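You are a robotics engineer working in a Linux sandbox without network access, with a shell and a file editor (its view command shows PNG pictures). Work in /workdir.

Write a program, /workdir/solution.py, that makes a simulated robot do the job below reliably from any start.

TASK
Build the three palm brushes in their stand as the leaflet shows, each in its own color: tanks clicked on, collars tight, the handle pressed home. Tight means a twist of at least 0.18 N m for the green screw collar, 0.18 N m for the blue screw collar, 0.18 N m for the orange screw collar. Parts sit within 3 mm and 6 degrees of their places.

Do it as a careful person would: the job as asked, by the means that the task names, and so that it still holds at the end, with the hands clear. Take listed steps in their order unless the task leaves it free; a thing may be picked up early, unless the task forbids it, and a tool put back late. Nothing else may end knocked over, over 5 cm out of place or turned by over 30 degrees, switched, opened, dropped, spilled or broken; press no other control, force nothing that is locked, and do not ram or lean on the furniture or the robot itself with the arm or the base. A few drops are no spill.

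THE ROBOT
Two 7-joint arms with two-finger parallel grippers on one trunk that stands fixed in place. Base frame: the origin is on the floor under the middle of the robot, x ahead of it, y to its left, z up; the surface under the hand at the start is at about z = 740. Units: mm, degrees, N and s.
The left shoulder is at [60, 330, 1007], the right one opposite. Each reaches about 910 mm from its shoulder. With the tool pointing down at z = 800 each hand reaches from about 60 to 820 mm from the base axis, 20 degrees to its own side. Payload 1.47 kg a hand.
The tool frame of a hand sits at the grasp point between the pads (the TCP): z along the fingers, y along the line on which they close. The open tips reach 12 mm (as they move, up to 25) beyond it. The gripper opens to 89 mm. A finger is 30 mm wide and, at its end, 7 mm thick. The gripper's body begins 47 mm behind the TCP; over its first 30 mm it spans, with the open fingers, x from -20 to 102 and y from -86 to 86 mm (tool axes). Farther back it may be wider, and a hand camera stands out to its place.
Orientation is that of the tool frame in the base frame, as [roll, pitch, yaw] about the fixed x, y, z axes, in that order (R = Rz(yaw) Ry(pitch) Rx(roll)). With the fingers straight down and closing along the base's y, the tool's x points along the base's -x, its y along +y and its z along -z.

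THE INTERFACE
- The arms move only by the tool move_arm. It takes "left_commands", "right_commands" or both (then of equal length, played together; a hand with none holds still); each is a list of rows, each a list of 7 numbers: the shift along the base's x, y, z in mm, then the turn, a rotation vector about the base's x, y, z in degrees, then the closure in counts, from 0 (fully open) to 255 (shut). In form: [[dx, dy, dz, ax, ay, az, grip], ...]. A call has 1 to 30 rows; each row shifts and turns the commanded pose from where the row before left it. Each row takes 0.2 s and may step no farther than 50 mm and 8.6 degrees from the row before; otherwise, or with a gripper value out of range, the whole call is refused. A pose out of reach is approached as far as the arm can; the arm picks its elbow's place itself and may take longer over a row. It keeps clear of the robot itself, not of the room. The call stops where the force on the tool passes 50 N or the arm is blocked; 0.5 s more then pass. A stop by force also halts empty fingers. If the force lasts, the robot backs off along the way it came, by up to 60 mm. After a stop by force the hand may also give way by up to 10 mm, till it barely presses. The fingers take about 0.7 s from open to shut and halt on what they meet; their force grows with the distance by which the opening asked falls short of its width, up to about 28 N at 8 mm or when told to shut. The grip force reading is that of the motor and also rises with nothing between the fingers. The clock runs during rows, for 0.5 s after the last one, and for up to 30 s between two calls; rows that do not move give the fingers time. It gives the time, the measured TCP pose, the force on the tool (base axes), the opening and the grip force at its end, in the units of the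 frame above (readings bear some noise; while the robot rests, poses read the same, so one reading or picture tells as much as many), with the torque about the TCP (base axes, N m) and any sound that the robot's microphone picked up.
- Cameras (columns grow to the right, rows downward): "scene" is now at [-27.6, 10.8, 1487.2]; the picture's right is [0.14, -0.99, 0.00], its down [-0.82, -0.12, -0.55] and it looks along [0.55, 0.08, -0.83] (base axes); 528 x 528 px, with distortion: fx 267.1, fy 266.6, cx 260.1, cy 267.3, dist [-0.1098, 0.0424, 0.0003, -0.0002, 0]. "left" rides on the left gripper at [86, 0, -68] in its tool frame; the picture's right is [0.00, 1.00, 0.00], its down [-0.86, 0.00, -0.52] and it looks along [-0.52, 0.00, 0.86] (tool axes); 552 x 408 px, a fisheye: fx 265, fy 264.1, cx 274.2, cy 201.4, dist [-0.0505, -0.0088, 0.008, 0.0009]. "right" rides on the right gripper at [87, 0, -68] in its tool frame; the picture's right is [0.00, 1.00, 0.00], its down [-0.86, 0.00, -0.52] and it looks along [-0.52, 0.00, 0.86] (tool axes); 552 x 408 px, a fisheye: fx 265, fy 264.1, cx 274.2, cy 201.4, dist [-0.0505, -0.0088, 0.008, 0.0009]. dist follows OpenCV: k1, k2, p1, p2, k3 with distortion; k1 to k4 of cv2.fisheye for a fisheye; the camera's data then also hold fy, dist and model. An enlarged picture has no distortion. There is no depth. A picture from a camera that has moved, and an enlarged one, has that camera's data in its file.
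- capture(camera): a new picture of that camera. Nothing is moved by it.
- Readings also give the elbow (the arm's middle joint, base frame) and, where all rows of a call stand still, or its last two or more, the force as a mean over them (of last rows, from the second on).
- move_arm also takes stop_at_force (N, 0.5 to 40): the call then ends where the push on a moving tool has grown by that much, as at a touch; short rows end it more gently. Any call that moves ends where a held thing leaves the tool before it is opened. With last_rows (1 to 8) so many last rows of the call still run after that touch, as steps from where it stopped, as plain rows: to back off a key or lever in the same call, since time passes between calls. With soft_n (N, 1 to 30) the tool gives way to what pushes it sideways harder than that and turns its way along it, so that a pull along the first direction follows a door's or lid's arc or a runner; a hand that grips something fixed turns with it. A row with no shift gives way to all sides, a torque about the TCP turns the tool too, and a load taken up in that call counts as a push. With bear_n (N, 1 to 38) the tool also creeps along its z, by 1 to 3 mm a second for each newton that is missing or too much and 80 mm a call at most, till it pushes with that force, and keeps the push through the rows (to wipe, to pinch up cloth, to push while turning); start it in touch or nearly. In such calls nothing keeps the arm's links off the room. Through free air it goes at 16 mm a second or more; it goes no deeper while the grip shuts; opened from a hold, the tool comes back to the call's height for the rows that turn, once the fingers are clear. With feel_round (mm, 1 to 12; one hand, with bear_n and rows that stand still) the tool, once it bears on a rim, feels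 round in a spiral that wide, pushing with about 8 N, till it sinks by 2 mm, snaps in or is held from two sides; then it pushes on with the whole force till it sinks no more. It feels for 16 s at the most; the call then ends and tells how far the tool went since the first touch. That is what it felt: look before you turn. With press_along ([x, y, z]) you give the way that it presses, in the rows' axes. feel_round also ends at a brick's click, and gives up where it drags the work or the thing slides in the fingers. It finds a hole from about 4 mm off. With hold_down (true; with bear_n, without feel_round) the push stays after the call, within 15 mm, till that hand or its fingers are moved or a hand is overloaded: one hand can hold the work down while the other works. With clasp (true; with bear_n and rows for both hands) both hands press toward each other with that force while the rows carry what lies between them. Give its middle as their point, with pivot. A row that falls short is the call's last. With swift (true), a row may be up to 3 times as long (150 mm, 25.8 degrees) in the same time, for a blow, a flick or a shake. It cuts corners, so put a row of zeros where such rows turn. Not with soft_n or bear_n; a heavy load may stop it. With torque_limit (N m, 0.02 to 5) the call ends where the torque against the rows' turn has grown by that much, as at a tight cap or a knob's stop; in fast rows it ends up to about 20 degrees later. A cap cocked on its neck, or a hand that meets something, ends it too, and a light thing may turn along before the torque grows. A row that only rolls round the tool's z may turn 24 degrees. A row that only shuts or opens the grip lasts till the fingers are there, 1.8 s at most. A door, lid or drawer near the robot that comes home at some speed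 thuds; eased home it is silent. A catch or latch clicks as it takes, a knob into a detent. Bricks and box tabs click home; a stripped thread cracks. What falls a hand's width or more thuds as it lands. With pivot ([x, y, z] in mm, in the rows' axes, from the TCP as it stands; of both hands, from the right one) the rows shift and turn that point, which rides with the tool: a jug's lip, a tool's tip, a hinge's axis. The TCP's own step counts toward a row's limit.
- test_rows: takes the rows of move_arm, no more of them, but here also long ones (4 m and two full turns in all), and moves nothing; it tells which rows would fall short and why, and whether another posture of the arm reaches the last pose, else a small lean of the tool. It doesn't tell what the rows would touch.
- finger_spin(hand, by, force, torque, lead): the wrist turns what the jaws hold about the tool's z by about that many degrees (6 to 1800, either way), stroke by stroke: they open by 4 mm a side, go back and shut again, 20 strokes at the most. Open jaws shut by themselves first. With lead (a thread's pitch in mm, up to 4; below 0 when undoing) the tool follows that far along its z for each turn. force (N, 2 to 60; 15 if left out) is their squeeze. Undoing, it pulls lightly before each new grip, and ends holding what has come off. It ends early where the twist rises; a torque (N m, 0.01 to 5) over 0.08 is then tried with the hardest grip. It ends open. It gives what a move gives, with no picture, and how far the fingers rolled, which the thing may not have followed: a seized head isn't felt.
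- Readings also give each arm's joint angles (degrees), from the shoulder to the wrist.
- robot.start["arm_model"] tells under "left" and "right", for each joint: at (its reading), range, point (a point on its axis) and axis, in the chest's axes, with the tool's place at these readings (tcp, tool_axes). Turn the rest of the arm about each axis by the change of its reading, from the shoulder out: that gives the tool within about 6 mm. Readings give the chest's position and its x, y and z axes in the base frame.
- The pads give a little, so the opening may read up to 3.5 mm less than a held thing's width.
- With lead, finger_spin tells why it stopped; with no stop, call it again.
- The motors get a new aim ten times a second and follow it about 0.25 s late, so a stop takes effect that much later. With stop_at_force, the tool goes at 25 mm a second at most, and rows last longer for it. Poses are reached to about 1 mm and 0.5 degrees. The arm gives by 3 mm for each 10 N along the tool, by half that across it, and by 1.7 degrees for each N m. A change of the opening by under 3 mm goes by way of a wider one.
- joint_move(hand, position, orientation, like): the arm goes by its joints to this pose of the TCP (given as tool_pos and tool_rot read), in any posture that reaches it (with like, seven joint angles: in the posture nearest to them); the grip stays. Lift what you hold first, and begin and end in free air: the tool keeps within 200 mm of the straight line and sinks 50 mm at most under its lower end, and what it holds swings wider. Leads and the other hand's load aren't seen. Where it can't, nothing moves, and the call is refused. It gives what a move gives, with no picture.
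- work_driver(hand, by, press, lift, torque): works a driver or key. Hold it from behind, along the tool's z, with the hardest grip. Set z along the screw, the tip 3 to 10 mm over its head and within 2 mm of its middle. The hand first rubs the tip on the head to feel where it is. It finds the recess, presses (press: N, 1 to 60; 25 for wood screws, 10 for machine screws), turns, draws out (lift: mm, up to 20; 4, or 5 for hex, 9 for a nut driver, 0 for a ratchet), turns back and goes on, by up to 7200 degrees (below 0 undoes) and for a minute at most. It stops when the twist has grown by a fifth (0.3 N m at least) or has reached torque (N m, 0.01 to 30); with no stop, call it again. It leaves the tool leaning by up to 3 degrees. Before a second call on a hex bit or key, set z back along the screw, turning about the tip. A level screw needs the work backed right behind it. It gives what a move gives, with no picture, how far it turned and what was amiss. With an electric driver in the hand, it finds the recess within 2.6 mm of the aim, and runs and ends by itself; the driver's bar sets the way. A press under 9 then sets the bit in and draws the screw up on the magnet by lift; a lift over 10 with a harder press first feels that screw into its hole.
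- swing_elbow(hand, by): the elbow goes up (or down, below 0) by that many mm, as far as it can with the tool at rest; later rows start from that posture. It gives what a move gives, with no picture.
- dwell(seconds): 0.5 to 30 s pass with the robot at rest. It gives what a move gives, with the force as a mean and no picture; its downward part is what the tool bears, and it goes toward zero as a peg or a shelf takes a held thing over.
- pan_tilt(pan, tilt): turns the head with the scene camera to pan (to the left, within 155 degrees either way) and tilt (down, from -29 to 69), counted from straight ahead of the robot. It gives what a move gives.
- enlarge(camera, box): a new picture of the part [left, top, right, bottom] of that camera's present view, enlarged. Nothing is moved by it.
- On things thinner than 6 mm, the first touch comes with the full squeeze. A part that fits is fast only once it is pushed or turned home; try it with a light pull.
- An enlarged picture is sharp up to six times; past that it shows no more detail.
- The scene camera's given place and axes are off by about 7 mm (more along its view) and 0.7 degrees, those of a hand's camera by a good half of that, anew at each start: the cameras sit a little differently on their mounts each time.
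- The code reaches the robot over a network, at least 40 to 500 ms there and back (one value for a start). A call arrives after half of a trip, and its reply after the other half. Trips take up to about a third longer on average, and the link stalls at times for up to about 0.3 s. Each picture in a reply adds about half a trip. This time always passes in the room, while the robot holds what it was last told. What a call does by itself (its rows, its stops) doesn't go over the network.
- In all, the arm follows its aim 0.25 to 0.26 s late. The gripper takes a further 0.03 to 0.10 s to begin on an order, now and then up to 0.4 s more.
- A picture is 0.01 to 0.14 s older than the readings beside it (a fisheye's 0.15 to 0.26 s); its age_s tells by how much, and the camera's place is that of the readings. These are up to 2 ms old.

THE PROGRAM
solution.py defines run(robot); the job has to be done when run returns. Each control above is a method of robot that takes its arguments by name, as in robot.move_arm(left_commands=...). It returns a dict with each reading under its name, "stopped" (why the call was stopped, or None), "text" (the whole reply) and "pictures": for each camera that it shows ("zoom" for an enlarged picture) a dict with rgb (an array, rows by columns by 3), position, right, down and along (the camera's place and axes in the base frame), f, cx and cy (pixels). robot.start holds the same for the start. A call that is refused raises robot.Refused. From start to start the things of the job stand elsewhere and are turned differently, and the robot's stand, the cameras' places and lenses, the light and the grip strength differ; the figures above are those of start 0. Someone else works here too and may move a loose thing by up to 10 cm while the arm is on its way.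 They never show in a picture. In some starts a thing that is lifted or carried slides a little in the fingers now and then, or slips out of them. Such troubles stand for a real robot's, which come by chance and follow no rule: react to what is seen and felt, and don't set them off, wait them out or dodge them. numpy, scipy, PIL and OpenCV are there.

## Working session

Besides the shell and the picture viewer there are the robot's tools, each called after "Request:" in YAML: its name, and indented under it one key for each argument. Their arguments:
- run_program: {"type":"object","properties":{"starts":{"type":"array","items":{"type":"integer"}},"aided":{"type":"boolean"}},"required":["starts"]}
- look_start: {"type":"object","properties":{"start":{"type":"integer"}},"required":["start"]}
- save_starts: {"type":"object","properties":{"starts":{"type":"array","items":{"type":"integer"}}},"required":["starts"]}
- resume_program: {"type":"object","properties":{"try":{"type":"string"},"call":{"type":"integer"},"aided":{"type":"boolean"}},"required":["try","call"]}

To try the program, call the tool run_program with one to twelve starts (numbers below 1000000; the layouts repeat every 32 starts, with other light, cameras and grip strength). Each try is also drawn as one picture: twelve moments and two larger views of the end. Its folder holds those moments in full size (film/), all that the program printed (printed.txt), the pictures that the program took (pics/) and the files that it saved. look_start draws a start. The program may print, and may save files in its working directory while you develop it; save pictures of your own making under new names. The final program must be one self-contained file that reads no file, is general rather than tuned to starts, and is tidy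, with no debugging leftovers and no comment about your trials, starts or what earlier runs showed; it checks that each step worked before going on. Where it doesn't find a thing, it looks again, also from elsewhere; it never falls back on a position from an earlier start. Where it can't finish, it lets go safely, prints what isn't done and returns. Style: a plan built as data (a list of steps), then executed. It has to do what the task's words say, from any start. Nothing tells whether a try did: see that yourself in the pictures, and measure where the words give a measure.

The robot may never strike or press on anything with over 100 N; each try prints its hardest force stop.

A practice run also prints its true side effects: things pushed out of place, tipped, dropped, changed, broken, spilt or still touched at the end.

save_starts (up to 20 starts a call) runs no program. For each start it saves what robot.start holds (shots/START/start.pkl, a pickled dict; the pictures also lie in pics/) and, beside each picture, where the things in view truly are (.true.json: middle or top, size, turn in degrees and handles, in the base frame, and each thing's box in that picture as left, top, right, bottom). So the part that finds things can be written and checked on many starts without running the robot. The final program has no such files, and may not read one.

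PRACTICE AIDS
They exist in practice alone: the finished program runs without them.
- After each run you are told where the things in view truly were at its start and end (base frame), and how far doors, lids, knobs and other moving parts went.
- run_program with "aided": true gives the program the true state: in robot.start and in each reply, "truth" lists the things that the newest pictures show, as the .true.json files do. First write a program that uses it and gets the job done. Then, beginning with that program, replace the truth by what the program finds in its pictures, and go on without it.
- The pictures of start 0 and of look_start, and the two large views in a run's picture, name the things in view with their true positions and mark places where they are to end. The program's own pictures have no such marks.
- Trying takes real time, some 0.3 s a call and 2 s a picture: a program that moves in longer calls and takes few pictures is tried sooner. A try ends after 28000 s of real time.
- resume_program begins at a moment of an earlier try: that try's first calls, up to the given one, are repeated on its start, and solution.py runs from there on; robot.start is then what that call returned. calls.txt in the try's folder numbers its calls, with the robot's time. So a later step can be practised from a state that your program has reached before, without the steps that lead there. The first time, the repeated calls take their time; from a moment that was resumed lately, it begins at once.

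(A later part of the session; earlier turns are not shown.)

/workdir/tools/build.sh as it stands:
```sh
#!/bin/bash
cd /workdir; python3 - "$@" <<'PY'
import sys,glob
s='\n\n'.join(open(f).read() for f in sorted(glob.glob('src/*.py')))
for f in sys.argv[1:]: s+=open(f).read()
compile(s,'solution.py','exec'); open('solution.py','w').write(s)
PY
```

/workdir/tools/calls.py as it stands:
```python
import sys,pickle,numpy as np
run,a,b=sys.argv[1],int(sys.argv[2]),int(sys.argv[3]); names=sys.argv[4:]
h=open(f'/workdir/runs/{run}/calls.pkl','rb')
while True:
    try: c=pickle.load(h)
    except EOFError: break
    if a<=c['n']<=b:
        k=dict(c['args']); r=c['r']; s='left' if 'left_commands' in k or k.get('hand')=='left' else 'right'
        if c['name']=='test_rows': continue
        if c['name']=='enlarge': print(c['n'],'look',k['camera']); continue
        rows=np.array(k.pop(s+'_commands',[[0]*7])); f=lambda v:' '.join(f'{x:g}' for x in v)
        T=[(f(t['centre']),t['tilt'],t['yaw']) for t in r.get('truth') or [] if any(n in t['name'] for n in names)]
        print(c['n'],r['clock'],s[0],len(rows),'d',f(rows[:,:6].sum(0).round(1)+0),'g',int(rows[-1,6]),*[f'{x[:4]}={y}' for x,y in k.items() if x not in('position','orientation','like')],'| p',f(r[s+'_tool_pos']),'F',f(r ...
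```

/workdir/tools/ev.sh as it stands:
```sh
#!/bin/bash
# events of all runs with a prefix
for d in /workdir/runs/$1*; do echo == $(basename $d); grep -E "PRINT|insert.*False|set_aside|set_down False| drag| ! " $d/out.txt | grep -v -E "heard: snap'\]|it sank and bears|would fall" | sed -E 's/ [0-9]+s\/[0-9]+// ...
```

```bash
cd /workdir && tools/ev.sh 031 14 170; cat tools/lg.sh; cat dev/trace.py | head -80
```

```text
== 031_start102
#196    ! ['stopped in row 7 (left hand): the held thing left the tool; the commanded pose is now the measured one']
#196  insert  False [-0.2  0.7 11.1] F [-0.6 -0.2 -0.3] lean 1
#197 PRINT put in the valve of the orange brush: the red valve slipped out
#319  insert  False [ 0.8 -0.8 15.7] F [0.7 0.8 0. ] lean 0
#698 PRINT All three brushes are built and the handle is home.
== 031_start104
#398 PRINT put in the button of the green brush: the green button does not sit right
#696    ! ['heard: thud, thud', 'stopped in row 11 (right hand): the held thing left the tool; the commanded pose is now the measured one']
#696 PRINT carry the wood handle: the right hand did not arrive: stopped in row 11 (right hand): the held thing left the tool; the commanded pose is now the measured one
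#696 PRINT put in the handle: the wood handle slipped out
#792 PRINT All three brushes are built and the handle is home.
== 031_start106
#352    ! ['heard: thud', 'stopped in row 12 (left hand): the held thing left the tool; the commanded pose is now the measured one']
#352 PRINT carry the white plunger: the left hand did not arrive: stopped in row 12 (left hand): the held thing left the tool; the commanded pose is now the measured one
#352 PRINT put in the plunger of the orange brush: the white plunger slipped out
#508  set_aside [366.8 195.  850.3]
#554  insert  False [ 0.6 -0.5  5.3] F [-0.9 -0.1  0.5] lean 16
#622  insert  False [0.8 1.1 4.3] F [ 0.5 -0.6  1.2] lean 0
#842 PRINT All three brushes are built and the handle is home.
== 031_start107
#166 PRINT put in the valve of the green brush: the fingers missed the red valve
#246  insert  False [ 1.  -0.6  4.4] F [-0.3 -0.8  0.4] lean 15
#408 PRINT put in the tank of the orange brush: the left hand met something
#570  set_aside [ 294.6 -225.   847.7]
#925 PRINT All three brushes are built and the handle is home.
== 031_start109
#191  insert  False [0.1 0.3 4. ] F [-0.5 -0.6 -0.2] lean 1
#221  insert  False [ 0.7 -1.7  4.7] F [0.6 0.7 0.6] lean 0
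#381  insert  False [ 1.1 -0.2 16.4] F [ 0.3 -0.1  0.6] lean 0
#494 PRINT put in the button of the green brush: the fingers missed the green button
#626  insert  False [1.  0.6 4.9] F [ 0.2 -0.3  0.9] lean 1
#892 PRINT All three brushes are built and the handle is home.
== 031_start111
#179  insert  False [ 1.7 -0.7  3.7] F [0.5 0.1 0.5] lean 1
#683 PRINT All three brushes are built and the handle is home.
== 031_start97
#271  insert  False [ 0.5 -0.1 16.4] F [ 0.6 -1.1 -0.2] lean 0
#643 PRINT All three brushes are built and the handle is home.
== 031_start98
#648 PRINT All three brushes are built and the handle is home.
#!/bin/bash
grep -v -E "seated False|askew False| stand 0|STEP|survey | cal |would fall|PRINT carry|slipped out" /workdir/runs/$1/out.txt | sed -E 's/ [0-9]+s\/[0-9]+//' | awk -v a=${2:-0} -v b=${3:-99999} '{n=substr($1,2)+0; if(n>=a&&n<=b)print}' | cut -c1-${4:-130}

# ---- dev trace
import os as _os
_TRUTH={}
def _plain(o):
    if isinstance(o,Frame): return ('F',o.p,o.R)
    if isinstance(o,Part): return ('P',o.kind,o.color,_plain(o.frame),float(o.score),o.shows_from)
    if isinstance(o,list): return [_plain(x) for x in o]
    if isinstance(o,dict): return {k:_plain(x) for k,x in o.items()}
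    return o
def _rich(o):
    if isinstance(o,tuple) and o and isinstance(o[0],str) and o[0]=='F': return Frame(*o[1:])
    if isinstance(o,tuple) and o and isinstance(o[0],str) and o[0]=='P': return Part(o[1],o[2],_rich(o[3]),*o[4:])
    if isinstance(o,list): return [_rich(x) for x in o]
    if isinstance(o,dict): return {k:_rich(x) for k,x in o.items()}
    return o
def _kc(t):
    n=t['name'].split(); k=n[-1]; return k,{'valve':'red','plunger':'white','handle':'wood'}.get(k,n[0])
def _d(p):
    if p is None: return 'None'
    s=f"{p} {p.score:.2f} [{p.centre[0]:.1f} {p.centre[1]:.1f} {p.centre[2]:.1f}] t{p.tilt:.1f}"
    T=[t for t in _TRUTH.get('last') or [] if _kc(t)==(p.kind,p.color)]
    if T:
        t=min(T,key=lambda t:norm(p.centre-t['centre'])); e=p.centre-t['centre']; s+=f" (err {e[0]:.1f} {e[1]:.1f} {e[2]:.1f} t{t['tilt']})"
    return s
_c2=Link.__call__
def _c3(self,control,**k):
    r=_c2(self,control,**k)
    if 'truth' in r: _TRUTH['last']=r['truth']
    return r
Link.__call__=_c3
def print(*a): log('PRINT',*a); a[0].startswith(('All','Not')) and _bi.print(a[0][:80])
_LAST=[]
_look=Eye.look
def _l(self,*a): v=_look(self,*a); v.n=_LINK[0].n; _LAST.append(v); return v
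Eye.look=_l
def _flush(tag,**extra):
    for v in _LAST:
        with open('views.pkl','ab') as f:
            _pk.dump(dict(n=v.n,tag=tag,png=cv2.imencode('.png',v.raw)[1],f=v.f,c=v.centre,p=v.camera.p,R=v.camera.R,gains=v.gains,hidden=cv2.imencode('.png',v.hidden)[1],truth=_TRUTH.get('last'),bench=_JOB[0].bench and _plain(vars(_JOB[0].bench)),**_plain(extra)),f)
    _LAST.clear()
def _wrap(owner,name,after):
    f=getattr(owner,name) if owner else globals()[name]
    def w(*a,**k):
        t=_tm.process_time()
        try: r=f(*a,**k)
        except Trouble as e: after(None,*a); raise
        after(r,*a); return r
    setattr(owner,name,w) if owner else globals().__setitem__(name,w)
_wrap(Scout,'examine',lambda r,s,arm,p,*_:(log(' examine',arm.side,_d(r),'moved',r and norm(r.centre-p.centre),r and angle(r.frame.axis,p.frame.axis)),_flush('examine',part=p,found=r)))
_wrap(Scout,'seated',lambda r,s,v,p,*_:(log(' seated',bool(r),_d(_TRUTH['track']),'off',_TRUTH['track'].centre-p.centre,'free',_TRUTH['fit'].centre[2]-p.centre[2],_TRUTH['fit'].tilt),_flush('seated',part=p,found=_TRUTH['track'])))
_wrap(Scout,'find_askew',lambda r,s,seat:(log(' askew',r,r and _d(s.bench.loose[-1])),_flush('askew',part=seat)))
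_wrap(None,'fit',lambda r,*a:_TRUTH.update(fit=r))
_wrap(None,'track',lambda r,*a:_TRUTH.update(track=r))
_wrap(None,'in_fingers',lambda r,v,tool,p:(log(' held',_d(r),'slid',(r.centre-p.centre)@tool.R,swing(p.frame.axis,r.frame.axis)@tool.R),_flush('held',part=p,found=r,tool=tool)))
_wrap(Scout,'calibrate',lambda r,s,side:(log(' cal',s.bench.stand.p,s.bench.stand.yaw),_flush('cal')))
_wrap(Scout,'find_stand',lambda r,s:_flush('stand'))
_wrap(Scout,'calibrate_head',lambda r,s:_flush('calhead'))
_wrap(Scout,'add_missing',lambda r,s,*a:(r and log(' found',len(r),'missing',s.bench.missing()),_flush('survey')))
_wrap(Scout,'survey',lambda r,s,*a:log(' survey','; '.join(_d(p) for p in s.bench.loose if p.tilt>5 or p.score<.7)))
_wrap(Job,'grip',lambda r,s,p,g:log(' grip',g.arm.side,f"lean {angle(g.tool.axis,-UP):.0f} skew {angle(g.tool.axis,-p.frame.axis):.0f} cost {g.cost:.0f} w {g.arm.opening} f {g.arm.reading('gripper_force')}"))
_wrap(Job,'insert',lambda r,s,arm,tool,fi,fe:log(' insert',fe and 'feel' or '',r,arm.tool.p-tool.p,'F',arm.force,f"lean {angle(tool.axis,-UP):.0f}"))
_wrap(Job,'set_down',lambda r,s,arm,tool:log(' set_down',r,arm.tool.p-tool.p,'F',arm.force,f"lean {angle(tool.axis,-UP):.0f}"))
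_wrap(Job,'drag',lambda r,s,p,g:log(' drag',_d(p),g.way,g.arm.side,f'lean {angle(g.tool.axis,-UP):.0f}'))
_wrap(Job,'set_aside',lambda r,s,arm:log(' set_aside',arm.tool.p))
_wrap(Scout,'follow_stand',lambda r,s:(log(' stand',_TRUTH['track'].score,_TRUTH['track'].frame.p,_TRUTH['track'].frame.yaw,'using',s.bench.stand.p,'home',s.bench.stand.home.p),_flush('follow',found=_TRUTH['track'])))
_wrap(Job,'hold_tank',lambda r,s,arm,tool:log(' hold',arm.side,arm.opening,arm.joints,arm.force))
_wrap(Arm,'roll',lambda r,a,by,*_:by<0 and log(' roll',by,a.tool.p,a.force,a.twist,a.joints,[(t['centre'][2],t['yaw'],t['tilt']) for t in _TRUTH.get('last') or [] if norm(a.tool.p-t['centre'])<50 and _kc(t)[0] in('collar','tank')]))
_JOB=[]
def _save(job,name):
    st=dict(bench=job.bench and vars(job.bench),mirages=job.scout.mirages,name=name,done=[str(s) for s in job.done],eyes=[[e.correction,e.offset,e.gains] for e in [a.eye for a in job.arms]+[job.scout.head]],arms=[[a.aim,a.closure,a.load,a.mount] for a in job.arms])

    with open('states.pkl','ab') as f: _pk.dump((getattr(job.link,'n',0),_plain(st)),f)
_init=Job.__init__
def _i(self,robot):
    st=None
    if robot.start['clock']>0:
        run,n=open('/workdir/dev/resume.txt').read().split(); first=_pk.load(open(f'/workdir/runs/{run}/first.pkl','rb')); robot.start['pictures']=first['pictures']
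        with open(f'/workdir/runs/{run}/states.pkl','rb') as h:
            while not st or st[0]!=int(n): st=_pk.load(h)
```

```bash
cd /workdir && cat src/f_arm.py
```

```text
# ------------------------------------------------------------------ arms

SHUT = 255
MAX_ROWS = 30
OUT_OF_REACH = "out of reach"
STANDOFF = 65.0
CRUISE_Z = BOARD_Z + 62     # hand and load travel above any loose part, seen or not


class Link:
    """The connection to the robot; keeps the newest readings."""

    def __init__(self, robot):
        self.robot = robot
        self.readings = robot.start
        self.snapped = None     # True after the sound of a snap fit going home, False after one coming apart

    def __call__(self, control, **arguments):
        try:
            reply = getattr(self.robot, control)(**arguments)
        except self.robot.Refused as refusal:
            raise Trouble(f"{control} was refused: {refusal}") from refusal
        if "left_tool_pos" in reply:
            self.readings = reply
        for line in reply["text"].splitlines():
            for sound in re.findall("snap|pop", line) * line.startswith("heard"):
                self.snapped = sound == "snap"
        return reply


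class Chain:
    """Kinematics of one arm."""

    def __init__(self, model, chest):
        self.zero = vec(*model["at"])
        self.low, self.high = (np.array(model["range"]) + [8, -8]).T
        self.low[3], self.high[3] = 36, 166     # neither stretched nor folded
        self.points = chest.out(model["point"])
        self.axes = unit(np.array(model["axis"]) @ chest.R.T)
        self.tool = chest @ Frame(model["tcp"], np.array(model["tool_axes"]).T)

    def forward(self, joints):
        """The tool's frame, and a point on and the axis of each joint."""
        R, p = np.eye(3), np.zeros(3)
        points, axes = [], []
        for point, axis, turn in zip(self.points, self.axes, joints - self.zero):
            points.append(p + R @ point)
            axes.append(R @ axis)
            R = R @ spin(axis * turn)
            p = points[-1] - R @ point
        return Frame(p, R) @ self.tool, np.array(points), np.array(axes)

    def solve(self, joints, goal, rounds=8, elbow=None):
        """The nearest joint angles for a tool frame, or None. elbow fixes the third joint."""
        joints = joints.copy()
        if elbow is not None:
            joints[2] = elbow
        for _ in range(rounds):
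            tool, points, axes = self.forward(joints)
            miss = np.r_[(goal.p - tool.p) / 300, cv2.Rodrigues(goal.R @ tool.R.T)[0].ravel()]
            if norm(miss) < 3e-3:
                return joints
            jacobian = np.vstack([np.cross(axes, tool.p - points).T / 300, axes.T])
            if elbow is not None:
                jacobian[:, 2] = 0
            step = jacobian.T @ np.linalg.solve(jacobian @ jacobian.T + 1e-4 * np.eye(6), miss)
            joints += np.degrees(step) * min(1, 0.4 / np.abs(step).max())
        return None

    def allowed(self, joints):
        return bool(np.all((joints > self.low) & (joints < self.high)) and 42 < joints[3] < 160)

    @staticmethod
    def natural(joints):
        """Whether neither the shoulder, the elbow nor the wrist is turned far round."""
        return bool(np.all(np.abs(joints[:5:2]) < [100, 55, 100]))

    def follow(self, joints, path):
        """The postures along a path of tool frames, or None if the arm cannot follow it."""
        low, high = np.minimum(self.low, joints - 2), np.maximum(self.high, joints + 2)
        postures = []
        for goal in path:
            before, joints = joints, self.solve(joints, goal)
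            if joints is None or np.any((joints < low) | (joints > high)):
                return None
            if np.abs(joints - before).max() > 40:
                return None
            postures.append(joints)
        return postures

    def postures(self, goal):
        """Postures with the elbow up for a tool frame."""
        bearing = heading(goal.p - 270 * goal.axis - self.points[0]) * self.axes[0][2]
        if norm(goal.p - 270 * goal.axis - self.points[0]) > 730:
            return
        for elbow, wrist in itertools.product((5, -25, 35), ((0, 60), (0, -50))):
            joints = vec(bearing - elbow, 25, elbow, 110, *wrist, 0)
            tool, _, axes = self.forward(joints)
            turn = goal.R @ (spin(swing(tool.axis, goal.axis)) @ tool.R).T
            joints[6] = rotvec(turn) @ goal.axis * np.sign(axes[6] @ tool.axis)
            joints = self.solve(joints, goal, rounds=25, elbow=elbow)
            if joints is not None and self.allowed(wrap(joints)):
                yield wrap(joints)

    def limb_balls(self, joints):
        """Balls around the forearm and the wrist."""
        tool, points, axes = self.forward(joints)
        elbow, wrist = points[3:5]
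        back = axes[4] * np.sign(axes[4] @ (elbow - wrist))
        middles = np.vstack([np.linspace(elbow, wrist, 7), (wrist + tool.out([0, 0, -225])) / 2, wrist + 42 * axes[5],
                             np.linspace(wrist - 50 * axes[5], wrist + 300 * back, 5)])
        return np.c_[middles, np.full(len(middles), 54.0)]


def sweep(start, goal, step, turn, long_way=False, bow=0.0):
    """Tool frames from start (left out) to goal, at most step mm and turn degrees apart. It may bow to the left."""
    (lean0, yaw0), (lean1, yaw1) = lean_and_yaw(start.R), lean_and_yaw(goal.R)
    way, twist = goal.p - start.p, wrap(yaw1 - yaw0)
    if long_way:
        twist -= np.copysign(360, twist)
    total = np.hypot(twist, norm(lean1 - lean0)) + 0.3 * min(abs(twist), norm(lean1 - lean0))
    count = int(np.ceil(max(norm(way) / step, total / turn, 1)))
    aside = bow * np.cross(UP, way) / max(norm(way), 200)
    return [Frame(start.p + s * way + 4 * s * (1 - s) * aside,
                  spin(lean0 + s * (lean1 - lean0)) @ downward(yaw0 + s * twist))
            for s in np.linspace(0, 1, count + 1)[1:]]


def rows_through(*corners, long_way=False, bow=0.0):
    """Tool frames for a brisk move through these corners, with a pause in each."""
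    path = []
    for a, b in zip(corners, corners[1:]):
        turns = norm(rotvec(b.R @ a.R.T)) > 0.01
        if turns or norm(b.p - a.p) > 0.01:
            path += sweep(a, b, 50, 18, long_way and turns, bow) + [b]
    return path[:-1] or [corners[-1]]


# Rows to a first place, a move by the joints from there if needed, and rows to the goal.
Route = namedtuple("Route", "first posture last")


def standoff(tool):
    return tool.shifted(-STANDOFF * tool.axis)


def lifted(frame, height):
    return frame.shifted(UP * max(height - frame.p[2], 0))


class Router:
    """Searches for a way from where an arm is to a goal."""

    def __init__(self, arm, goal, blocks, opening, then):
        self.arm, self.chain, self.blocks, self.then = arm, arm.chain, blocks, then
        self.start, self.goal, self.balls = arm.aim, goal, arm.balls(opening)
        self.gaps = np.array([clearance(blocks, end, self.balls) for end in (self.start, goal)])
        self.long_way = abs(arm.winding(goal) - arm.winding(self.start)
                            + wrap(arm.bearing(goal.p) - arm.bearing(self.start.p))) > 180

    def flies_high(self, frame):
        return np.min(frame.out(self.balls[:, :3])[:, 2] - self.balls[:, 3]) >= CRUISE_Z

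    def clear(self, *corners, **manner):
        """Whether these legs keep their distance; near the ends they may come as close as those are."""
        for a, b in zip(corners, corners[1:]):
            for frame in sweep(a, b, 20, 12, **manner):
                away = norm(frame.p[:2] - [self.start.p[:2], self.goal.p[:2]], axis=1)
                need = min(16, *self.gaps - 1.5 + 0.1 * away)
                if (away.min() > 40 and not self.flies_high(frame)
                        or clearance(self.blocks, frame, self.balls, need + 1) < need):
                    return False
        return True

    def posture_after(self, joints, path):
        postures = self.chain.follow(joints, path)
        if postures and clearance(self.blocks, BASE, np.vstack([*map(self.chain.limb_balls, postures)]), 1) > 0:
            return postures[-1]
        return None

    def ways_out(self, end, height, upright):
        """Clear pairs of corners that lead from an end into free air."""
        axes = downward(lean_and_yaw(end.R)[1]) if upright else end.R
        homeward = (self.arm.shoulder + vec(400, 0, 0) - end.p) * [1, 1, 0]
        for first in (lifted(end, height), end.shifted(UP * 20), end.shifted(-50 * end.axis)):
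            for share in (0, 0.3, 0.7) * self.clear(end, first):
                second = Frame(lifted(end, height).p + share * homeward, axes)
                if self.clear(first, second):
                    yield first, second

    def routes(self):
        """Routes, the simplest first, each with the posture in which it ends."""
        start, goal, top = self.start, self.goal, max(self.start.p[2], self.goal.p[2])
        if self.gaps[1] < 1:
            return
        for bow in (0, 50, -50):
            for height in (0, top, top + 25, top + 60, top + 110, top + 170):
                a, b, manner = lifted(start, height), lifted(goal, height), dict(long_way=self.long_way, bow=bow)
                if self.clear(a, b, **manner) and self.clear(start, a) and self.clear(b, goal):
                    path = rows_through(start, a, b, goal, **manner)
                    posture = self.posture_after(self.arm.joints, path + self.then)
                    if posture is not None:
                        yield Route([], None, path), posture
                        break
        for upright, height in itertools.product((True, False), TABLE_Z + vec(190, 260, 340)):
            for corners in self.ways_out(start, height, upright):
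                first = rows_through(start, *corners)
                joints = self.posture_after(self.arm.joints, first)
                if joints is not None:
                    for b, d in itertools.islice(self.ways_out(goal, height, upright), 5):
                        yield from self.crossings(first, joints, [d] + rows_through(d, b, goal))
                    break

    def crossings(self, first, joints, last):
        """Routes that join two paths through free air."""
        for long_way in (self.long_way, not self.long_way):
            path = rows_through(first[-1], last[0], long_way=long_way) + last
            posture = self.posture_after(joints, path + self.then)
            if posture is not None and self.clear(first[-1], last[0], long_way=long_way):
                yield Route([], None, first + path), posture
        for posture in self.chain.postures(last[0]):
            ending = self.posture_after(posture, last + self.then)
            between = np.linspace(joints, posture, int(np.abs(posture - joints).sum() / 18) + 6)
            frames = [self.chain.forward(angles)[0] for angles in between]
            if ending is None or not all(clearance(self.blocks, frame, self.balls) > 25 and self.flies_high(frame)
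                                         and clearance(self.blocks, BASE, self.chain.limb_balls(angles)) > 10
                                         for frame, angles in zip(frames, between)):
                continue
            if self.arm.load or self.arm.stiff:
                ending = self.posture_after(joints, frames + last + self.then)
                if ending is not None:
                    yield Route([], None, first + frames + last), ending
            else:
                yield Route(first, posture, last), posture


class Arm:
    """One arm with its hand: readings, moves by rows, and routes around obstacles."""

    def __init__(self, link, side):
        self.link, self.side = link, side
        start = link.robot.start
        chest = Frame(start["chest position"], np.array(start["chest axes"]).T)
        self.chain = Chain(start["arm_model"][side], chest)
        self.shoulder = self.chain.points[0]
        self.outward = np.sign(self.shoulder[1])
        self.rest = Frame([300, 520 * self.outward, TABLE_Z + 290], downward(10 * self.outward))
        self.eye = Eye(link, side, start["pictures"][side])
        self.mount = self.tool.inverse() @ Eye.given(self.eye.lens)
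        self.aim = self.tool    # where the rows so far have sent the tool
        self.closure = 0
        self.load = None        # the part in the fingers, in the tool's frame
        self.engaged = False    # whether the fingers are down among things
        self.stiff = False      # whether a move by the joints has just been refused
        self.barred = []        # tool frames that have lately led to trouble
        self.in_vain = []       # holds, as kind and axis of the part, in which it found no way to the seat

    def reading(self, name):
        return self.link.readings[f"{self.side}_{name}"]

    @property
    def tool(self):
        turn = Rotation.from_euler("xyz", self.reading("tool_rot"), degrees=True)
        return Frame(self.reading("tool_pos"), turn.as_matrix())

    @property
    def joints(self):
        return vec(*self.reading("joint angles"))

    @property
    def opening(self):
        return self.reading("gripper_width")

    @property
    def force(self):
        return vec(*self.reading("contact_force"))

    @property
    def twist(self):
        return self.reading("ft_torque")[2]

    @property
    def rests(self):
        return norm(self.aim.p - self.rest.p) < 25

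    def bearing(self, point):
        return heading(point - self.shoulder)

    def winding(self, tool):
        """About how far the wrist is rolled from its middle in this tool frame."""
        return wrap(lean_and_yaw(tool.R)[1] - self.bearing(tool.p - 270 * tool.axis))

    def effort(self, tool):
        """How little a tool frame suits the arm, coming from where it is."""
        winding, reach = self.winding(tool), norm(tool.p - 250 * tool.axis - self.shoulder)
        return (0.3 * angle(tool.axis, -UP) + 0.03 * abs(winding - self.winding(self.aim)) + 0.03 * abs(winding)
                + 0.02 * norm(tool.p - self.shoulder) + 0.15 * max(280 - reach, 0, reach - 660))

    def reaches(self, first, *then, at_ease=False):
        if any(norm(first.p - frame.p) < 40 and norm(rotvec(first.R @ frame.R.T)) < 25 for frame in self.barred):
            return False
        return any(self.chain.follow(joints, then) is not None for joints in self.chain.postures(first)
                   if Chain.natural(joints) or not at_ease)

    def look(self, point, radius):
        """A view from the hand's camera, with the hand itself left out."""
        tool, y, tip = self.tool, self.opening / 2 - 0.7, tip_reach(self.opening)
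        view = self.eye.look(tool @ self.mount, point, radius)
        view.hide(tool.out(lattice([-24, 24], [-54, 54], [-45, -60])[:, :3]))
        finger = np.vstack([lattice([-14, 14], [y, y + 13], [tip]), lattice([-14, 14], [y, y + 26], [-45])])
        for side in (1, -1):
            view.hide(tool.out(finger[:, :3] * [1, side, 1]))
        return view

    def commands(self, path):
        rows = [np.r_[b.p - a.p, rotvec(b.R @ a.R.T)] for a, b in zip([self.aim, *path], path)]
        return {f"{self.side}_commands": [row.round(4).tolist() + [self.closure] for row in rows]}

    def can_follow(self, path):
        """Whether the robot itself expects the tool to get through these frames."""
        text = self.link("test_rows", **self.commands(path[::-1 - len(path) // MAX_ROWS][::-1]))["text"]
        shortfalls = re.findall(r"short by ([\d.]+) mm and ([\d.]+) degrees", text)
        return all(float(by) < 2.5 for shortfall in shortfalls for by in shortfall)

    def play(self, path, still=0, **options):
        """Send the tool through these frames, one a row. Gives why it stopped, if it did."""
        path = list(path)
        path += [path[-1] if path else self.aim] * still
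        for first in range(0, len(path), MAX_ROWS):
            frames = path[first:first + MAX_ROWS]
            reply = self.link("move_arm", **self.commands(frames), **options)
            short = norm(self.tool.p - frames[-1].p) + norm(rotvec(self.tool.R @ frames[-1].R.T))
            short *= "swift" in options
            stopped = reply["stopped"] or (OUT_OF_REACH if OUT_OF_REACH in reply["text"] or short > 20 else None)
            self.aim = self.tool if stopped or short > 3 or "bear_n" in options else frames[-1]
            if stopped:
                return stopped
        return None

    def move(self, goal, step=20.0, turn=8.0, **options):
        return self.play(sweep(self.aim, goal, step, turn), **options)

    def shift(self, by, **options):
        return self.move(self.aim.shifted(by), **options)

    def roll_room(self, way):
        """How far the wrist can roll: seen from above, to the left (way 1) or to the right (way -1)."""
        sense = way * np.sign(self.chain.forward(self.joints)[2][6, 2])
        return min(self.chain.high[6], -self.chain.low[6]) - 10 - sense * self.joints[6]

    def roll(self, by, wait=0, **options):
        """Turn the upright hand about its own axis, after so many rows at rest."""
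        turns = np.linspace(0, by, int(abs(by) / 22) + 2)[1:]
        return self.play([self.aim] * wait + [Frame(self.aim.p, self.aim.R @ spin(-UP * turn)) for turn in turns],
                         **options)

    def trim(self, goal, within=0.4, rounds=4):
        """Work off the small error that a move leaves; with a load, the error at its foot."""
        point = self.load.frame.p if self.load else np.zeros(3)
        miss = goal.out(point) - self.tool.out(point)
        for _ in range(rounds):
            if norm(miss[:2]) > within or abs(miss[2]) > 2 * within:
                self.shift(miss * min(0.8, 3 / norm(miss)), still=1)
                miss = goal.out(point) - self.tool.out(point)
        self.aim = Frame(goal.p - miss, self.aim.R)

    def set_opening(self, opening):
        """Ask for this opening with the next rows."""
        self.closure = int(np.clip(round(252 - 2.83 * opening), 0, SHUT))

    def open(self, opening):
        self.set_opening(opening)
        self.play([], still=1)
        self.load = None

    def shut(self):
        self.closure = SHUT
        self.play([], still=1)

    def close_in(self, tool):
        """Go the last stretch to a tool frame, stopping at a touch."""
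        self.engaged = True
        if self.move(tool, step=5, stop_at_force=5, still=1):
            self.barred.append(standoff(tool))
            raise Trouble(f"the {self.side} hand met something")
        self.trim(tool, within=0.7)

    def back_off(self, still=0):
        """Let go and draw the fingers back."""
        if self.closure == SHUT:
            self.open(self.opening + 10)
        self.move(standoff(self.aim), still=still)
        self.engaged = False

    def balls(self, opening=None):
        balls = hand_balls(max(self.opening, opening or 0))
        return balls if self.load is None else np.vstack([balls, self.load.balls()])

    def blocks(self):
        """The arm as an obstacle to the other one, which gives it a wide berth while it rests."""
        limbs = self.chain.limb_balls(self.joints) + [0, 0, 0, 90 * self.rests]
        return [Cluster(self.tool, self.balls()), Cluster(BASE, limbs)]

    def route(self, goal, blocks, opening=None, then=()):
        """A clear way to goal from which the arm can also go through the frames in then, or None."""
        router, awkward = Router(self, goal, blocks, opening, list(then)), None
        for route, posture in router.routes():
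            if route.first and not self.can_follow(route.first):
                continue
            if route.posture is None and not self.can_follow([*route.last, *then]):
                if self.can_follow(route.last[:len(route.last) // 2 + 1]):
                    self.barred.append(goal)
                    return None
            elif Chain.natural(posture) or self.load:
                return route
            else:
                awkward = awkward or route
        return awkward

    def feel_way(self, goal):
        """Go slowly to a goal to which no route is known, stopping at a touch."""
        height = max(self.aim.p[2], goal.p[2]) + min(norm((goal.p - self.aim.p)[:2]), 120)
        corners = lifted(self.aim, height), lifted(goal, height), goal
        if any(self.move(corner, step=10, stop_at_force=4) for corner in corners):
            raise Trouble(f"the {self.side} hand met something")

    def travel(self, route, still=3):
        stopped = self.play(route.first, swift=True)
        if route.posture is not None and not stopped:
            turn = Rotation.from_matrix(route.last[0].R).as_euler("xyz", degrees=True)
            self.stiff = True
            stopped = self.link("joint_move", hand=self.side, position=route.last[0].p.tolist(),
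                                orientation=turn.tolist(), like=route.posture.tolist())["stopped"]
            self.aim = self.tool
        stopped = stopped or self.play(route.last, still=still, swift=True)
        self.stiff = False
        if stopped == OUT_OF_REACH:
            self.barred.append(route.last[-1])
        if stopped:
            raise Trouble(f"the {self.side} hand did not arrive: {stopped}")
```

```bash
cd /workdir && tools/lg.sh 031_start107 150 190 170; echo; tools/lg.sh 031_start107 395 440 170; echo; tools/lg.sh 031_start109 475 530 170; echo; tools/lg.sh 031_start104 380 440 170
```

```text
#151  insert  True [0.5 0.4 0.2] F [ 1.3 -0.5  4.3] lean 15
#154  seated True orange head 0.87 [458.9 -90.5 780.1] t0.3 (err -0.1 -0.5 0.1 t0) off [0.8 0.3 0.1] free -0.01 0.27
#157  examine left red valve 0.89 [589.3 24.0 747.0] t90.2 (err 0.3 -0.0 -0.0 t90) moved 5.22 90.17
#160  examine left red valve 0.87 [589.4 24.0 746.9] t89.2 (err 0.4 0.0 -0.1 t90) moved 0.18 0.93
#166  grip left lean 1 skew 90 cost 225 w 34.9 f 0.1
#166 PRINT put in the valve of the green brush: the fingers missed the red valve

#397  seated True blue tank 0.82 [458.9 -4.8 816.1] t0.3 (err -0.1 0.2 0.1 t0) off [-0.1 -0.1  0.1] free 0.17 0.24
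#404  examine left orange tank 0.65 [645.9 272.0 764.4] t91.2 moved 0.47 0.08
#408  grip left lean 42 skew 60 cost 107 w 67.6 f 0.2
#408 PRINT put in the tank of the orange brush: the left hand met something
#425  examine left orange tank 0.67 [646.2 272.1 764.3] t91.0 moved 0.27 0.24
#435  grip right lean 42 skew 60 cost 135 w 46.8 f 28.2
#438  held orange tank 0.75 [460.8 -90.0 847.8] t0.5 slid [0.9 0.2 0.7] [-0.1  0.7 -0.1]

#481  insert  True [-0.4  0.2 -1.3] F [ 0.4 -0.4  0.2] lean 0
#484  seated True white plunger 0.91 [458.9 -89.9 826.1] t0.6 (err -0.1 1.1 0.1 t0) off [-0.2  1.   0.1] free 1.64 0.05
#489  examine right green button 0.92 [452.1 -260.3 761.0] t0.0 (err 0.1 0.7 0.0 t0) moved 1.1 0.01
#494  grip right lean 0 skew 0 cost 17 w 46.7 f 0.0
#494 PRINT put in the button of the green brush: the fingers missed the green button
#518  seated True white plunger 0.87 [458.7 80.6 826.0] t0.4 (err -0.3 0.6 0.0 t0) off [ 0.7 -0.2  0. ] free 0.52 0.44
#523  found 1 missing []
#526  examine right green button 0.91 [404.3 -284.8 761.0] t0.0 (err 0.3 0.2 0.0 t0) moved 1.23 0.01

#383  examine right green button 0.91 [683.2 -190.6 757.4] t33.1 (err 0.2 -0.6 0.4 t33) moved 0.07 0.2
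#388  grip right lean 16 skew 30 cost 62 w 26.4 f 25.8
#391  held green button 0.57 [560.3 81.0 881.9] t1.0 (err 0.3 -0.0 -0.1 t1) slid [-0.   0.3 -0. ] [-0.1  0.7 -0.1]
#395  insert  True [0.5 0.2 0.2] F [0.5 0.1 1.1] lean 29
#398 PRINT put in the button of the green brush: the green button does not sit right
#406  seated True green button 0.83 [558.9 80.8 849.4] t1.3 (err -0.1 -0.2 0.4 t0) off [0.  0.2 0.4] free 0.46 1.62
#409  examine right blue button 0.92 [487.2 -295.5 761.0] t0.0 (err 0.2 0.5 -0.0 t0) moved 0.58 0.01
#414  grip right lean 15 skew 15 cost 35 w 26.2 f 25.9
#417  held blue button 0.50 [558.0 -5.8 884.2] t1.0 (err 0.0 0.2 0.2 t0) slid [ 0.  -0.1  0.1] [-0.   1.1  0. ]
#423  insert  True [0.3 0.7 0.4] F [-0.8  0.6  0.9] lean 16
#426  seated True blue button 0.79 [559.7 -4.6 849.2] t0.8 (err -0.3 0.4 0.2 t0) off [0.8 0.7 0.2] free -0.48 1.5
#429  examine right orange button 0.93 [659.0 -338.0 761.0] t0.0 (err 0.0 -0.0 0.0 t0) moved 0.58 0.01
#433  grip right lean 0 skew 0 cost 20 w 25.7 f 25.4
#436  held orange button 0.48 [559.6 -92.3 883.9] t0.1 (err -0.4 -0.3 -0.1 t0) slid [0.3 0.3 0.3] [ 0.1  0.3 -0. ]
```

```bash
cd /workdir && tools/lg.sh 031_start107 166 260 190; python3 tools/calls.py 031_start107 160 168; python3 tools/calls.py 031_start107 404 412
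```

```text
#166  grip left lean 1 skew 90 cost 225 w 34.9 f 0.1
#166 PRINT put in the valve of the green brush: the fingers missed the red valve
#204  seated True green head 0.86 [457.5 81.9 780.1] t0.4 (err 0.5 -0.1 0.1 t0) off [0.  0.2 0.1] free -0.4 0.43
#207  examine left red valve 0.94 [282.9 -14.9 763.0] t0.0 (err -0.1 0.1 -0.0 t0) moved 1.36 0.02
#212  grip left lean 0 skew 0 cost 21 w 14.1 f 27.6
#215  held red valve 0.66 [459.6 82.0 838.4] t0.4 (err -0.4 0.0 0.4 t1) slid [ 0.  -0.2  0.1] [ 0.1 -0.3 -0. ]
#222  insert  True [-0.9 -1.1 -0.5] F [-0.6 -0.4  0.4] lean 0
#225  seated True red valve 0.92 [457.1 80.9 793.0] t0.3 (err 0.1 -0.1 0.0 t0) off [-0.4 -1.   0. ] free 1.1 1.02
#228  examine left red valve 0.94 [321.1 377.1 763.0] t0.0 (err 0.1 0.1 -0.0 t0) moved 1.47 0.02
#236  grip left lean 15 skew 15 cost 35 w 14.0 f 27.9
#239  held red valve 0.76 [457.0 -7.8 834.9] t0.2 (err 0.0 0.2 -0.1 t1) slid [-0.4 -0.1 -0.3] [-0.1 -0.3  0. ]
#246  insert  False [ 1.  -0.6  4.4] F [-0.3 -0.8  0.4] lean 15
#248  held red valve 0.77 [457.5 -4.6 834.5] t0.2 (err -0.5 0.4 0.5 t1) slid [-0.1  0.1 -0. ] [-0.  -0.1  0. ]
#251  held red valve 0.77 [457.5 -4.6 834.3] t0.3 (err -0.5 0.4 0.3 t1) slid [ 0.1 -0.1  0.1] [-0.  -0.1  0. ]
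#258  insert feel True [-0.5  0.3 -0.4] F [-0.6 -0.7 -0.8] lean 15
160 look left
161 228.8 l 1 d -1.3 0.1 0 0 -0.9 -0.1 g 156 | p 593.9 24.8 833.8 F -0.2 -0.2 -0.4 T 0.0 w 34.6 
162 232.5 l 15 d 0.9 0 -65 0 0 0 g 156 stop=5 | p 594 24.8 769.5 F 0.5 0.4 -0.3 T 0.02 w 34.6 
163 233.6 l 2 d -0.5 -0.7 -0.3 0 0 0 g 156 | p 594.2 23.6 768.4 F 0 -0.7 -0.1 T -0.04 w 34.6 
164 234.7 l 2 d -0.6 0.3 0.6 0 0 0 g 156 | p 593.1 23.7 769.6 F 0.8 0.4 0.4 T 0.04 w 34.6 
165 236.0 l 1 d 0 0 0 0 0 0 g 255 | p 593.1 23.7 769.5 F 0.1 0.5 0.7 T 0.01 w 0.1 
166 237.1 l 1 d 0 0 0 0 0 0 g 156 | p 593.1 23.7 769.5 F -0.5 -0.8 -0.3 T 0.0 w 34.9 
167 238.6 l 4 d -0.9 0 65 0 0 0 g 156 | p 591.4 25.3 833.8 F 0.5 0 -0.4 T 0.01 w 34.9 
404 look left
406 585.2 l 15 d -24.4 -35.4 -54.4 50.7 -12 -78.7 g 62 swif=True | p 604.7 240.2 832.4 F -0.2 0.2 0.9 T -0.02 w 67.6 
407 586.1 l 1 d -3.6 -2.5 -1.8 -0.1 -0.2 -0.1 g 62 | p 600.4 237.7 829.3 F 0 -0.2 -0.3 T 0.0 w 67.6 
408 589.9 l 14 d 33.2 28.5 -48.1 0 0 0 g 62 stop=5 | p 632.5 266.3 780.6 F 0.3 1 0.6 T 0.04 w 67.6 stopped in row 14 (left hand): the force on the tool changed by as much as was asked; the commanded pose now lies on the row's line, as far along as t
409 591.4 l 4 d -33.3 -28.5 48 0 0 0 g 62 | p 598.2 236.5 829.2 F 1 0.4 0.2 T 0.01 w 67.6 
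411 595.6 l 15 d -299.2 282.2 201.4 -54.8 8.8 92.6 g 62 swif=True | p 299.5 521 1028 F -0.9 -0.4 0.3 T 0.01 w 67.6 
```

```bash
cd /workdir && tools/build.sh && cp solution.py tmp/solution_032.py && grep -n -i -E "open\(|pickle|truth|import os|log\(" solution.py | grep -v -E "arm\.open|turner\.open|self\.open|def open|np\.log"
```

```text
(no output)
```

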